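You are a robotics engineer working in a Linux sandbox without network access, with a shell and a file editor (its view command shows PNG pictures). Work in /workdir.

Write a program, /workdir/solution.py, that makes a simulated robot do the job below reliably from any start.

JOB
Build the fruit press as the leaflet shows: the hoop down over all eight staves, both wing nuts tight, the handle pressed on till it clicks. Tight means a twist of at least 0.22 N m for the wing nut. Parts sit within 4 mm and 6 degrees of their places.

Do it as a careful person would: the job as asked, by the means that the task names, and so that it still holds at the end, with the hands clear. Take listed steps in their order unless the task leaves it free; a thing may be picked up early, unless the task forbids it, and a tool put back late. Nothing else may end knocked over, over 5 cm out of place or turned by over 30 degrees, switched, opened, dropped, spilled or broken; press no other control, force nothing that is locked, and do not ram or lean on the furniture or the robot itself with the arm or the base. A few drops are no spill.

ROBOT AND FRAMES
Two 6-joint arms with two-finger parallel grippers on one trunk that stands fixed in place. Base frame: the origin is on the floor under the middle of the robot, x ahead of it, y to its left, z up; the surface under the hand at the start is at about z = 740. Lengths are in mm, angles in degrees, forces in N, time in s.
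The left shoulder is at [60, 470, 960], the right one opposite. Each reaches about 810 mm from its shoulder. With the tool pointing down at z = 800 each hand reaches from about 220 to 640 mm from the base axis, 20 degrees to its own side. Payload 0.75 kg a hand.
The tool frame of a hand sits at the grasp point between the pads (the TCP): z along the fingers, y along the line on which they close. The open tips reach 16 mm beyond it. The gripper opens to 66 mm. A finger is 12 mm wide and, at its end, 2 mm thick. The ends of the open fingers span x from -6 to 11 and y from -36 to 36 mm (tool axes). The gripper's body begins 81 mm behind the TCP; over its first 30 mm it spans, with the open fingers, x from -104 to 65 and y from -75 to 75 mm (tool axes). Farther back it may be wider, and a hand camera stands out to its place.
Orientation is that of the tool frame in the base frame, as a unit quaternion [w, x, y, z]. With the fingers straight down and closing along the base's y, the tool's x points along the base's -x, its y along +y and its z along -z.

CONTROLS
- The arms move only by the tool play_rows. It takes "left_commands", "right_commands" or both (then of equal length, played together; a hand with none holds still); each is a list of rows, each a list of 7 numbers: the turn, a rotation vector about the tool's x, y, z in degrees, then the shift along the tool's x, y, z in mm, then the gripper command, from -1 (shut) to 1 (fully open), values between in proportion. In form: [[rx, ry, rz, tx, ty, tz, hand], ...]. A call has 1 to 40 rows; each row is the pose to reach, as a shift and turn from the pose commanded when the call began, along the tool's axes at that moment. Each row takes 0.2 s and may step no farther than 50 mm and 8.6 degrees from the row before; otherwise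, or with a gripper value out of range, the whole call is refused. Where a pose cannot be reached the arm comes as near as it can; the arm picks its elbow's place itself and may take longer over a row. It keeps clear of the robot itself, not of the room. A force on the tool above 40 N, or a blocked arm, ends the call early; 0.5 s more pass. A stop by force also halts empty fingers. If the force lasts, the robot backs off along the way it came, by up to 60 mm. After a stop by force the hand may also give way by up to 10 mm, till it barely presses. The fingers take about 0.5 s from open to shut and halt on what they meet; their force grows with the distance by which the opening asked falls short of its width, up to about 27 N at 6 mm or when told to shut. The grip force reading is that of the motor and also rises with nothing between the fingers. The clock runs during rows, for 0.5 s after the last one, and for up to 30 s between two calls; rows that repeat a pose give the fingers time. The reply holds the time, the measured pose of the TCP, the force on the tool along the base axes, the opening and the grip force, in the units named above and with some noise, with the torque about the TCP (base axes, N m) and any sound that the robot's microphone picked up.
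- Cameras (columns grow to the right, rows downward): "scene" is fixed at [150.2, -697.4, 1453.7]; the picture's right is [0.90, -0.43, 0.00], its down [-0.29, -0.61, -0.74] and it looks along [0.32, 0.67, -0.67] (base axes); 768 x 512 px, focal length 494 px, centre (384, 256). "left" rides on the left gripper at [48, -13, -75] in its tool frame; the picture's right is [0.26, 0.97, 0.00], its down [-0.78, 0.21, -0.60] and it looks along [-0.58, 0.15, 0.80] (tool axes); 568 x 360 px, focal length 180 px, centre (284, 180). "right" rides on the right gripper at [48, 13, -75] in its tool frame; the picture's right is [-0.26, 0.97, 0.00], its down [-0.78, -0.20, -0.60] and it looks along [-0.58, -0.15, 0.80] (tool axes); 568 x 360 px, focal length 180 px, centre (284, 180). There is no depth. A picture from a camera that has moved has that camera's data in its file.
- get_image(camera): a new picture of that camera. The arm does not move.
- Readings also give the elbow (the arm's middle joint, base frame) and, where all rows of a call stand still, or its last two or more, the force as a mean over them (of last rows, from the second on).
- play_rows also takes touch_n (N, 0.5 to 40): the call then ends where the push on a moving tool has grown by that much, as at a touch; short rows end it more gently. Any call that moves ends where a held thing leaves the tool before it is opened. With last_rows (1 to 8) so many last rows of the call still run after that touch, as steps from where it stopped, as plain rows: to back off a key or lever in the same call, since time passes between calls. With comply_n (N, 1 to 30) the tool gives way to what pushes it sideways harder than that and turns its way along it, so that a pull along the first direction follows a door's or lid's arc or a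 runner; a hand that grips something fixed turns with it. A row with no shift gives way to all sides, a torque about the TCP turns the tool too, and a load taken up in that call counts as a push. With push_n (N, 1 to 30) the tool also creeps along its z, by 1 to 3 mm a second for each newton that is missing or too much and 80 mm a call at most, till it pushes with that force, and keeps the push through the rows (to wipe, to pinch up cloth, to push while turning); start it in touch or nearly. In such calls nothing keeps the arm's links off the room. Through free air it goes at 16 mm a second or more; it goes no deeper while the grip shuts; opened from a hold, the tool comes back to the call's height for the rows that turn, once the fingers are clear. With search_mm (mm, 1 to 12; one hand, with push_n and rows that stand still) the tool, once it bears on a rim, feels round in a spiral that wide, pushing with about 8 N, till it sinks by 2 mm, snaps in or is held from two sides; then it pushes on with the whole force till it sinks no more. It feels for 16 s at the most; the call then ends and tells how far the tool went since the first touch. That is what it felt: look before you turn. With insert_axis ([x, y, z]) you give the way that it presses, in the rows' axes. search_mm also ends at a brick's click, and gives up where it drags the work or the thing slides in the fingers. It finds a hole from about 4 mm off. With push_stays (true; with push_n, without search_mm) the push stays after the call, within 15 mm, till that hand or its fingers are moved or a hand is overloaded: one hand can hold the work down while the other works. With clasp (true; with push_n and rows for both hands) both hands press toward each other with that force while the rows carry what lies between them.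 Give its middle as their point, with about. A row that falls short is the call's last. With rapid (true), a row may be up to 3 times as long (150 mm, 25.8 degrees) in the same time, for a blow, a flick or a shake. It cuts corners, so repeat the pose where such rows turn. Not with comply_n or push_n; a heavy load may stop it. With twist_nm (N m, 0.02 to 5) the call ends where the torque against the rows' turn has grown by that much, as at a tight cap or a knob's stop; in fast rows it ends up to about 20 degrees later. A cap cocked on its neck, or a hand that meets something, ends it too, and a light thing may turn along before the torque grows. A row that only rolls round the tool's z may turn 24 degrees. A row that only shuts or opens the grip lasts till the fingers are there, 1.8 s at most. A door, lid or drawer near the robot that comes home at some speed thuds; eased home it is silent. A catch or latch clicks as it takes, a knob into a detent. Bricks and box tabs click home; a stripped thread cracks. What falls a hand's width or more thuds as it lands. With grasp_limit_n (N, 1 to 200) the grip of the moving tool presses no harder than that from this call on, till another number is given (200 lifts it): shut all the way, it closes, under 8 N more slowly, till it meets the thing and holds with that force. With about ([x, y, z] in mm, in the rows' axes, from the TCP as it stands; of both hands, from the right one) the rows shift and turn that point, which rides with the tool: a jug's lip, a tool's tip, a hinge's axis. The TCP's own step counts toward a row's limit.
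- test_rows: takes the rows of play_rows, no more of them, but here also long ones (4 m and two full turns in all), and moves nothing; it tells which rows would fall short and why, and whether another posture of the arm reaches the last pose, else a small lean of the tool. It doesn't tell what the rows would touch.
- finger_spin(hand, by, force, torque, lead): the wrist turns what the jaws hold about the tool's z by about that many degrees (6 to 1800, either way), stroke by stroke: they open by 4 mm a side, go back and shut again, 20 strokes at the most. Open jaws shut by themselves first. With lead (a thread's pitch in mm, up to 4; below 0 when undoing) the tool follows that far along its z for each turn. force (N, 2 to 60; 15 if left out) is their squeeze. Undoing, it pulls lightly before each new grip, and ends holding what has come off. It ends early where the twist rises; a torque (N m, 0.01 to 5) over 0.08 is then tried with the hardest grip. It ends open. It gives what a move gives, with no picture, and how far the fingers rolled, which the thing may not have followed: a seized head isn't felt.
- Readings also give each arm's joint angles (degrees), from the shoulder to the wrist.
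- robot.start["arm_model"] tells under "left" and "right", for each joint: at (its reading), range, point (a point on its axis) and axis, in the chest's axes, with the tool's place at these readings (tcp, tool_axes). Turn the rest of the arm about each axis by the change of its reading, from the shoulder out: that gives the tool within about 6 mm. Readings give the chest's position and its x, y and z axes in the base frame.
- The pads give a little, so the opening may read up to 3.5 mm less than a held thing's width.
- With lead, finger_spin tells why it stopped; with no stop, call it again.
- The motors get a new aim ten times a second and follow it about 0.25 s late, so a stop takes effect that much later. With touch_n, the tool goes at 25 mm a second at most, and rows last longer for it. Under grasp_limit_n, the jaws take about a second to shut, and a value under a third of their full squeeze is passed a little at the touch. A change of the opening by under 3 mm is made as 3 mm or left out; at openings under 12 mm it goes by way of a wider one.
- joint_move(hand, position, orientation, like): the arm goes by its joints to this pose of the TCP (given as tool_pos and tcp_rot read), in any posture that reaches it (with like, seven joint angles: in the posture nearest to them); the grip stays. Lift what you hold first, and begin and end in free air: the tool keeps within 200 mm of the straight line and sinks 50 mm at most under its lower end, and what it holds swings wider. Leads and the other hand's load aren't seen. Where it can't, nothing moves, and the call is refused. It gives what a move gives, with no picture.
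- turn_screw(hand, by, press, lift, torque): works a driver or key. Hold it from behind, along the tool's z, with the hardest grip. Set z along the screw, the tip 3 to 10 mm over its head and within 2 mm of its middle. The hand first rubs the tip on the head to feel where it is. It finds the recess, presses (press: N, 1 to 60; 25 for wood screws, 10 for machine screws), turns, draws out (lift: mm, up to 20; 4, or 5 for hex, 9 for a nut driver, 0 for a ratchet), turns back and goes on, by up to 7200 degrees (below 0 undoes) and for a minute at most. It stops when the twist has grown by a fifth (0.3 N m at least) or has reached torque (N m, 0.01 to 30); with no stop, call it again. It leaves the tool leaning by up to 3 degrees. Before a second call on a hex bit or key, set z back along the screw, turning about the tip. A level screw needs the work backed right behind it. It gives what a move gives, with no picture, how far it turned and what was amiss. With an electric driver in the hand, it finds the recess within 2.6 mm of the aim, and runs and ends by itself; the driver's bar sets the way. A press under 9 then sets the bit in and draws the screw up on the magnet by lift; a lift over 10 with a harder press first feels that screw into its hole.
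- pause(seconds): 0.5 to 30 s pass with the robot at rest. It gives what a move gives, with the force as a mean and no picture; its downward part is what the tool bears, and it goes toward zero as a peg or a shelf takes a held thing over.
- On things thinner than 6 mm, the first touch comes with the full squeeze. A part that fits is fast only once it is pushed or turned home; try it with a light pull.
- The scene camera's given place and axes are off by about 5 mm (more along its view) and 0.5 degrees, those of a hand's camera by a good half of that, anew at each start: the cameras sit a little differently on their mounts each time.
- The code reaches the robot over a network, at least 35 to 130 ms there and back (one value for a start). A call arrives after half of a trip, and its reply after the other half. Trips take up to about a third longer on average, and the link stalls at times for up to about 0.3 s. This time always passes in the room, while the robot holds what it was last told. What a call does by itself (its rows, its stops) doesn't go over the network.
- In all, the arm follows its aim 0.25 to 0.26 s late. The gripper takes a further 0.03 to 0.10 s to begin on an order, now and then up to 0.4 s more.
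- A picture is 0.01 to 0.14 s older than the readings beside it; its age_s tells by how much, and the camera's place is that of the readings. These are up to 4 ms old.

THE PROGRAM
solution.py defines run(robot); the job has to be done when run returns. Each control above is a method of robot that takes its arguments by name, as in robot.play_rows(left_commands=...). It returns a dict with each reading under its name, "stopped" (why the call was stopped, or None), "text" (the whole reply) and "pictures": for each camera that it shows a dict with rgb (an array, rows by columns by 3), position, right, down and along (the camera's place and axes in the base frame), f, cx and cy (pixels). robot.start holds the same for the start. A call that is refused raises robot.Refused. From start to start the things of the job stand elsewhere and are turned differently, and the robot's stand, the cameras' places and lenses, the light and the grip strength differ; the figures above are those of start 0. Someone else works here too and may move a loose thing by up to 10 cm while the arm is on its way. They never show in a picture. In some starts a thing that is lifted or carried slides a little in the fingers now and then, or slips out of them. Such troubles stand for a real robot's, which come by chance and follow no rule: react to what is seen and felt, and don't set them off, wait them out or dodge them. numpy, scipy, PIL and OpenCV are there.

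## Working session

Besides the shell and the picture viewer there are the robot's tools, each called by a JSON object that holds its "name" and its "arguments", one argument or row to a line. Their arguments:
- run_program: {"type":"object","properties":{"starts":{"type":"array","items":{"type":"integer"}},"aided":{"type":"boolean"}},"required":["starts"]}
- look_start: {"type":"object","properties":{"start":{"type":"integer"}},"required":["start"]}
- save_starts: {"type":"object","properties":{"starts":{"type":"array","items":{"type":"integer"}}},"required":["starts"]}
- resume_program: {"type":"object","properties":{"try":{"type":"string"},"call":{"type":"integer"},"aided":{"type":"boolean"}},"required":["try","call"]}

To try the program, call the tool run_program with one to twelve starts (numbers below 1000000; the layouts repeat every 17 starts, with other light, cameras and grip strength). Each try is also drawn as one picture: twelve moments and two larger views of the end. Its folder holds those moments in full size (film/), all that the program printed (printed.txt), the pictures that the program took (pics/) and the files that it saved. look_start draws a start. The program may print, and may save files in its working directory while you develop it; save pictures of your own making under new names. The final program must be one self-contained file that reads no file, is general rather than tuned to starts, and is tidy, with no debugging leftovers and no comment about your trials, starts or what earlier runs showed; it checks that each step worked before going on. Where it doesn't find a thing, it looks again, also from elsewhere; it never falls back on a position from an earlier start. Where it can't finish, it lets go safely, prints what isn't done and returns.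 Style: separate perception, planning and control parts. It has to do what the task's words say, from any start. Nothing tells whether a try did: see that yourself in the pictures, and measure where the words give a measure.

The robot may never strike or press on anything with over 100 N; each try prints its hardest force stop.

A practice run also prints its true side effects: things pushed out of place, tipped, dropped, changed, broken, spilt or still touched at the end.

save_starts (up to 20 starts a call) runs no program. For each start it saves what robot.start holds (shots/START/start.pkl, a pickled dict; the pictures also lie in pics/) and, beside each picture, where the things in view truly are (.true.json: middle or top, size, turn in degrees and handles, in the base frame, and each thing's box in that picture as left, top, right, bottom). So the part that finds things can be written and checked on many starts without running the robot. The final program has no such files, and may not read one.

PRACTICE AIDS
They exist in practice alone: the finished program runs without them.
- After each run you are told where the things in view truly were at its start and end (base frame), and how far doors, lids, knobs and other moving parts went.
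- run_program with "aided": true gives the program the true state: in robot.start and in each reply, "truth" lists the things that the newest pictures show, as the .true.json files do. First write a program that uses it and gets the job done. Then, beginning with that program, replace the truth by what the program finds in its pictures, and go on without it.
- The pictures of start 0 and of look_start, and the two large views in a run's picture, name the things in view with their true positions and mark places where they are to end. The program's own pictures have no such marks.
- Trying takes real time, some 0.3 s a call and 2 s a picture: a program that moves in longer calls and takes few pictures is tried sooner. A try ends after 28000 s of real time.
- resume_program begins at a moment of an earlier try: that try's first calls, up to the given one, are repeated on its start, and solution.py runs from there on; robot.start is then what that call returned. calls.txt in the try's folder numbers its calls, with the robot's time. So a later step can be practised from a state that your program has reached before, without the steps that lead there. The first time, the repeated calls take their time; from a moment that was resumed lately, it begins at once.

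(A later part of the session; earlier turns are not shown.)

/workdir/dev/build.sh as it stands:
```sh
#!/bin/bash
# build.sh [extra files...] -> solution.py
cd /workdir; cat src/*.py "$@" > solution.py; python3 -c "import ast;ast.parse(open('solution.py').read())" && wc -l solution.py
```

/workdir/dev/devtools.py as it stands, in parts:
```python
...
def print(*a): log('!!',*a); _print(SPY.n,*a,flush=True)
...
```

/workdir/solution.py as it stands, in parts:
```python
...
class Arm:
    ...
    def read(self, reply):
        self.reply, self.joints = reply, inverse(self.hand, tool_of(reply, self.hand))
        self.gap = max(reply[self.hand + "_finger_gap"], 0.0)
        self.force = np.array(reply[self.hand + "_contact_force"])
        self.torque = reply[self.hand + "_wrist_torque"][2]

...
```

{"name": "resume_program", "arguments": {
  "try": "071_start131",
  "call": 1175,
  "aided": true
}}

```text
start 131: the program ran to its end; ended at 1578 s after 11 calls; force stops 0; side effects: none; picture: runs/073_start131/film.png
truly, at the start (base frame, mm): press foot middle [581.0, -75.0, 845.0], turned 102.0 degrees; strainer disc middle [394.0, -127.0, 753.0], turned 3.0 degrees; stave middle [454.0, 187.0, 802.0], turned -93.0 degrees; stave middle [504.0, 185.0, 802.0], turned -93.0 degrees; stave middle [554.0, 182.0, 802.0], turned -93.0 degrees; stave middle [604.0, 180.0, 802.0], turned -93.0 degrees; stave middle [451.0, 117.0, 802.0], turned -93.0 degrees; stave middle [501.0, 115.0, 802.0], turned -93.0 degrees; stave middle [551.0, 112.0, 802.0], turned -93.0 degrees; stave middle [601.0, 110.0, 802.0], turned -93.0 degrees; hoop middle [384.0, -444.0, 749.0], turned -100.0 degrees; press head middle [621.0, -409.0, 800.0], turned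 83.0 degrees; wing nut middle [361.0, 129.0, 749.0], turned -153.0 degrees; wing nut middle [388.0, -29.0, 749.0], turned -20.0 degrees; press handle middle [547.0, 318.0, 751.0], turned 158.0 degrees; stave rack middle [528.0, 148.0, 753.0], turned -93.0 degrees
truly, at the end (base frame, mm): press foot middle [381.0, -19.0, 845.0], turned 90.0 degrees; strainer disc middle [366.0, -19.0, 803.0], turned -86.0 degrees; stave middle [329.0, 20.0, 840.0], turned -135.0 degrees; stave middle [329.0, -58.0, 840.0], turned -45.0 degrees; stave middle [407.0, -58.0, 840.0], turned 45.0 degrees; stave middle [313.0, -19.0, 840.0], turned -90.0 degrees; stave middle [407.0, 20.0, 840.0], turned -45.0 degrees; stave middle [367.0, 36.0, 840.0], turned -1.0 degrees; stave middle [423.0, -18.0, 840.0], turned -91.0 degrees; stave middle [367.0, -74.0, 840.0], turned -180.0 degrees; hoop middle [367.0, -18.0, 885.0], turned 118.0 degrees; press head middle [367.0, -19.0, 935.0], turned 90.0 degrees; wing nut middle [368.0, 81.0, 950.0], turned -24.0 degrees; wing nut middle [368.0, -119.0, 950.0], turned -140.0 degrees; press handle middle [367.0, -19.0, 993.0], turned 89.0 degrees
pockets filled 8 | worst (mm off, tilt): {'strainer disc': (1.5, 0), 'stave': (1.1, 0), 'hoop': (1.1, 0), 'press head': (0.5, 0), 'wing nut+': (0.5, 0), 'wing nut-': (0.5, 0), 'press handle': (0.5, 0)}
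```

{"name": "resume_program", "arguments": {
  "try": "071_start130",
  "call": 1223,
  "aided": true
}}

```text
start 130: the program ran to its end; ended at 1572 s after 11 calls; force stops 0; side effects: none; picture: runs/074_start130/film.png
truly, at the start (base frame, mm): press foot middle [544.0, -20.0, 845.0], turned 37.0 degrees; strainer disc middle [302.0, -157.0, 753.0], turned -63.0 degrees; stave middle [404.0, 245.0, 802.0], turned -88.0 degrees; stave middle [454.0, 247.0, 802.0], turned -88.0 degrees; stave middle [504.0, 249.0, 802.0], turned -88.0 degrees; stave middle [554.0, 252.0, 802.0], turned -88.0 degrees; stave middle [407.0, 175.0, 802.0], turned -88.0 degrees; stave middle [457.0, 177.0, 802.0], turned -88.0 degrees; stave middle [507.0, 180.0, 802.0], turned -88.0 degrees; stave middle [557.0, 182.0, 802.0], turned -88.0 degrees; hoop middle [354.0, -373.0, 749.0], turned -129.0 degrees; press head middle [538.0, -387.0, 800.0], turned 87.0 degrees; wing nut middle [321.0, 47.0, 749.0], turned -112.0 degrees; wing nut middle [298.0, 280.0, 749.0], turned -67.0 degrees; press handle middle [550.0, 337.0, 751.0], turned 116.0 degrees; stave rack middle [481.0, 213.0, 753.0], turned -88.0 degrees
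truly, at the end (base frame, mm): press foot middle [337.0, -29.0, 845.0], turned -51.0 degrees; strainer disc middle [349.0, -20.0, 803.0], turned -88.0 degrees; stave middle [353.0, 34.0, 840.0], turned -6.0 degrees; stave middle [402.0, -26.0, 840.0], turned 85.0 degrees; stave middle [312.0, 22.0, 840.0], turned -141.0 degrees; stave middle [305.0, -56.0, 840.0], turned -51.0 degrees; stave middle [293.0, -16.0, 840.0], turned 84.0 degrees; stave middle [342.0, -75.0, 840.0], turned -6.0 degrees; stave middle [390.0, 15.0, 840.0], turned -51.0 degrees; hoop middle [347.0, -19.0, 885.0], turned 97.0 degrees; press head middle [348.0, -22.0, 935.0], turned 130.0 degrees; wing nut middle [411.0, -98.0, 950.0], turned 76.0 degrees; wing nut middle [284.0, 57.0, 950.0], turned 115.0 degrees; press handle middle [348.0, -22.0, 993.0], turned -50.0 degrees
pockets filled 8 | worst (mm off, tilt): {'strainer disc': (1.6, 0), 'stave': (1.3, 0), 'hoop': (1.6, 0), 'press head': (1.6, 0), 'wing nut+': (0.6, 0), 'wing nut-': (0.6, 0), 'press handle': (1.6, 0)}
```

```bash
cd /workdir; cp final_071.py solution.py; cmp solution.py runs/071_start121/solution.py && echo "final file in place"
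```

```text
final file in place
```

```bash
cd /workdir; python3 - <<'EOF'
import numpy as np
T={121:((340,-42,-85),[(355,-41),(353,-42),(354,-41),(354,-41)],[(312,-5),(389,1),(396,-77),(408,-36),(318,-83),(349,14),(299,-45),(358,-96)],[(345,59),(362,-141)]),
123:((352,3,-86),[(364,1),(365,5),(365,5),(365,5)],[(323,40),(330,-38),(361,59),(420,7),(402,45),(407,-32),(311,0),(370,-51)],[(373,-96),(358,103)]),
124:((356,-42,-78),[(371,-39),(368,-40),(370,-40),(370,-40)],[(323,-9),(358,14),(315,-50),(415,-69),(399,7),(338,-85),(423,-28),(380,-94)],[(349,59),(389,-137)]),
127:((371,-19,127),[(361,-26),(361,-27),(362,-28),(362,-28)],[(306,-19),(353,-82),(316,-61),(369,27),(415,-35),(405,6),(328,17),(394,-71)],[(420,-107),(300,53)]),
128:((345,-27,-90),[(358,-28),(360,-26),(358,-26),(358,-26)],[(320,11),(397,12),(398,-66),(304,-27),(320,-66),(358,28),(413,-26),(359,-82)],[(358,73),(359,-127)]),
129:((338,-5,-82),[(350,-4),(352,-1),(352,-2),(352,-2)],[(307,30),(384,40),(395,-37),(297,-10),(318,-46),(344,51),(358,-57),(406,4)],[(364,-102),(338,96)])}
for s,((x,y,a),mid,st,nu) in T.items():
    u=np.exp(1j*np.radians(a)); o=x+1j*y+13.5j*u; L=lambda P:(np.array([p+1j*q for p,q in P])-o)/u
    z=L(st); k=np.round(np.angle(z,deg=True)/45); n=L(nu)
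    print(s,'disc/hoop/head/handle',abs(L(mid)).round(1),'pockets',len(set(k%8)),'worst stave',abs(z-55*np.exp(1j*np.pi/4*k)).max().round(1),'nuts',abs(n-100*np.sign(n.real)).round(1))
EOF
dev/build.sh dev/inspect_end.py
```

```text
121 disc/hoop/head/handle [1.6 1.3 0.6 0.6] pockets 8 worst stave 0.9 nuts [0.3 0.6]
123 disc/hoop/head/handle [3.3 1.2 1.2 1.2] pockets 8 worst stave 1.0 nuts [0.6 0.9]
124 disc/hoop/head/handle [1.8 1.5 1.1 1.1] pockets 8 worst stave 1.3 nuts [0.7 1. ]
127 disc/hoop/head/handle [1.4 0.8 2.  2. ] pockets 8 worst stave 1.2 nuts [0.4 0.3]
128 disc/hoop/head/handle [1.1 1.8 1.1 1.1] pockets 8 worst stave 1.1 nuts [0.5 0.5]
129 disc/hoop/head/handle [1.6 2.2 1.3 1.3] pockets 8 worst stave 1.2 nuts [1.3 0.6]
2458 solution.py
```

{"name": "resume_program", "arguments": {
  "try": "071_start126",
  "call": 1219,
  "aided": true
}}

```text
start 126: the program ran to its end; ended at 1738 s after 11 calls; force stops 0; side effects: none; picture: runs/075_start126/film.png
truly, at the start (base frame, mm): press foot middle [494.0, -58.0, 845.0], turned -85.0 degrees; strainer disc middle [408.0, -269.0, 753.0], turned 130.0 degrees; stave middle [483.0, 240.0, 802.0], turned -89.0 degrees; stave middle [533.0, 241.0, 802.0], turned -89.0 degrees; stave middle [583.0, 242.0, 802.0], turned -89.0 degrees; stave middle [633.0, 243.0, 802.0], turned -89.0 degrees; stave middle [484.0, 170.0, 802.0], turned -89.0 degrees; stave middle [534.0, 171.0, 802.0], turned -89.0 degrees; stave middle [584.0, 172.0, 802.0], turned -89.0 degrees; stave middle [634.0, 173.0, 802.0], turned -89.0 degrees; hoop middle [419.0, -459.0, 749.0], turned 48.0 degrees; press head middle [626.0, -346.0, 800.0], turned 112.0 degrees; wing nut middle [419.0, 134.0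, 749.0], turned 27.0 degrees; wing nut middle [692.0, -129.0, 749.0], turned 171.0 degrees; press handle middle [377.0, 241.0, 751.0], turned 48.0 degrees; stave rack middle [559.0, 207.0, 753.0], turned -89.0 degrees
truly, at the end (base frame, mm): press foot middle [349.0, -7.0, 845.0], turned -86.0 degrees; strainer disc middle [364.0, -6.0, 803.0], turned -46.0 degrees; stave middle [321.0, 30.0, 840.0], turned 49.0 degrees; stave middle [326.0, -47.0, 840.0], turned -41.0 degrees; stave middle [359.0, 49.0, 840.0], turned 4.0 degrees; stave middle [366.0, -61.0, 840.0], turned -176.0 degrees; stave middle [399.0, 36.0, 840.0], turned 138.0 degrees; stave middle [308.0, -10.0, 840.0], turned -86.0 degrees; stave middle [418.0, -2.0, 840.0], turned -87.0 degrees; hoop middle [363.0, -5.0, 885.0], turned -27.0 degrees; press head middle [364.0, -5.0, 935.0], turned 94.0 degrees; wing nut middle [356.0, 94.0, 950.0], turned -118.0 degrees; wing nut middle [370.0, -106.0, 950.0], turned -37.0 degrees; press handle middle [364.0, -5.0, 993.0], turned -85.0 degrees
pockets filled 8 | worst (mm off, tilt): {'strainer disc': (1.5, 0), 'stave': (0.9, 0), 'hoop': (1.2, 0), 'press head': (1.9, 0), 'wing nut-': (0.6, 0), 'wing nut+': (0.6, 0), 'press handle': (1.9, 0)}
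```

{"name": "resume_program", "arguments": {
  "try": "071_start125",
  "call": 1130,
  "aided": true
}}

```text
start 125: the program ran to its end; ended at 1512 s after 11 calls; force stops 0; side effects: none; picture: runs/076_start125/film.png
truly, at the start (base frame, mm): press foot middle [532.0, -54.0, 845.0], turned 101.0 degrees; strainer disc middle [304.0, -36.0, 753.0], turned 93.0 degrees; stave middle [380.0, 201.0, 802.0], turned -92.0 degrees; stave middle [430.0, 199.0, 802.0], turned -92.0 degrees; stave middle [480.0, 198.0, 802.0], turned -92.0 degrees; stave middle [529.0, 196.0, 802.0], turned -92.0 degrees; stave middle [377.0, 131.0, 802.0], turned -92.0 degrees; stave middle [427.0, 129.0, 802.0], turned -92.0 degrees; stave middle [477.0, 128.0, 802.0], turned -92.0 degrees; stave middle [527.0, 126.0, 802.0], turned -92.0 degrees; hoop middle [342.0, -363.0, 749.0], turned 17.0 degrees; press head middle [590.0, -448.0, 800.0], turned -109.0 degrees; wing nut middle [356.0, -215.0, 749.0], turned 101.0 degrees; wing nut middle [304.0, 166.0, 749.0], turned 85.0 degrees; press handle middle [627.0, 323.0, 751.0], turned 90.0 degrees; stave rack middle [453.0, 164.0, 753.0], turned -92.0 degrees
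truly, at the end (base frame, mm): press foot middle [372.0, -34.0, 845.0], turned 102.0 degrees; strainer disc middle [360.0, -36.0, 803.0], turned -5.0 degrees; stave middle [313.0, -7.0, 840.0], turned 56.0 degrees; stave middle [389.0, 9.0, 840.0], turned 146.0 degrees; stave middle [348.0, 17.0, 840.0], turned 11.0 degrees; stave middle [413.0, -26.0, 840.0], turned -79.0 degrees; stave middle [328.0, -83.0, 840.0], turned -34.0 degrees; stave middle [305.0, -48.0, 840.0], turned -78.0 degrees; stave middle [369.0, -91.0, 840.0], turned -168.0 degrees; hoop middle [360.0, -37.0, 885.0], turned -54.0 degrees; press head middle [359.0, -36.0, 935.0], turned -79.0 degrees; wing nut middle [378.0, -135.0, 950.0], turned -52.0 degrees; wing nut middle [338.0, 61.0, 950.0], turned -34.0 degrees; press handle middle [358.0, -36.0, 993.0], turned 103.0 degrees
pockets filled 8 | worst (mm off, tilt): {'strainer disc': (1.5, 0), 'stave': (1.3, 0), 'hoop': (1.2, 0), 'press head': (0.8, 0), 'wing nut-': (1.6, 0), 'wing nut+': (0, 0), 'press handle': (1.1, 0)}
```

{"name": "resume_program", "arguments": {
  "try": "071_start122",
  "call": 1119,
  "aided": true
}}

```text
start 122: the program ran to its end; ended at 1556 s after 11 calls; force stops 0; side effects: none; picture: runs/077_start122/film.png
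truly, at the start (base frame, mm): press foot middle [456.0, -8.0, 845.0], turned -86.0 degrees; strainer disc middle [278.0, -75.0, 753.0], turned 179.0 degrees; stave middle [318.0, 235.0, 802.0], turned -92.0 degrees; stave middle [368.0, 233.0, 802.0], turned -92.0 degrees; stave middle [418.0, 231.0, 802.0], turned -92.0 degrees; stave middle [468.0, 229.0, 802.0], turned -92.0 degrees; stave middle [315.0, 165.0, 802.0], turned -92.0 degrees; stave middle [365.0, 163.0, 802.0], turned -92.0 degrees; stave middle [415.0, 161.0, 802.0], turned -92.0 degrees; stave middle [465.0, 159.0, 802.0], turned -92.0 degrees; hoop middle [324.0, -318.0, 749.0], turned 105.0 degrees; press head middle [624.0, -315.0, 800.0], turned 83.0 degrees; wing nut middle [461.0, -228.0, 749.0], turned -115.0 degrees; wing nut middle [287.0, 51.0, 749.0], turned 43.0 degrees; press handle middle [584.0, 225.0, 751.0], turned -4.0 degrees; stave rack middle [392.0, 197.0, 753.0], turned -92.0 degrees
truly, at the end (base frame, mm): press foot middle [338.0, -15.0, 845.0], turned -81.0 degrees; strainer disc middle [353.0, -12.0, 803.0], turned 135.0 degrees; stave middle [307.0, 19.0, 840.0], turned 54.0 degrees; stave middle [396.0, -46.0, 840.0], turned -126.0 degrees; stave middle [343.0, 41.0, 840.0], turned 9.0 degrees; stave middle [406.0, -5.0, 840.0], turned 99.0 degrees; stave middle [384.0, 31.0, 840.0], turned -36.0 degrees; stave middle [320.0, -58.0, 840.0], turned -36.0 degrees; stave middle [298.0, -22.0, 840.0], turned 99.0 degrees; stave middle [361.0, -68.0, 840.0], turned -171.0 degrees; hoop middle [351.0, -14.0, 885.0], turned -22.0 degrees; press head middle [352.0, -13.0, 935.0], turned 99.0 degrees; wing nut middle [367.0, -112.0, 950.0], turned -135.0 degrees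; press handle middle [352.0, -13.0, 993.0], turned 100.0 degrees; stave rack middle [392.0, 197.0, 753.0], turned -92.0 degrees
pockets filled 8 | worst (mm off, tilt): {'strainer disc': (1.9, 0), 'stave': (1.3, 0), 'hoop': (1.2, 0), 'press head': (0.7, 0), 'wing nut+': (0.3, 0), 'wing nut-': (0.9, 0), 'press handle': (0.7, 0)}
```

```bash
cd /workdir; cp final_071.py solution.py; cmp solution.py runs/071_start121/solution.py && echo "final file in place"
```

```text
final file in place
```

```bash
cd /workdir; cmp solution.py runs/071_start132/solution.py && echo "solution.py is the tried final file"; grep -c "pickle\|truth\|open(" solution.py; tail -n 2 solution.py; cat runs/071_start*/printed.txt | grep -c "left the tool"; grep -l "left the tool" runs/071_start*/printed.txt | wc -l; cat runs/071_start*/printed.txt | grep -c "The press is built"
```

```text
solution.py is the tried final file
0
def run(robot):
    Job(robot).run()
6
4
12
```

```bash
cd /workdir && ls -l solution.py && md5sum solution.py $(find . -name 'final_071.py' | head -1) && python3 -c "import ast;ast.parse(open('solution.py').read());print('parses')" && grep -nE "open\(|pickle|np\.load|imread|imwrite|truth" solution.py | head
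```

```text
-rw-r--r-- 1 agent agent 118943 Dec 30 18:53 solution.py
519a11cb07d986bda2f4128e6a71e064  solution.py
519a11cb07d986bda2f4128e6a71e064  ./final_071.py
parses
```

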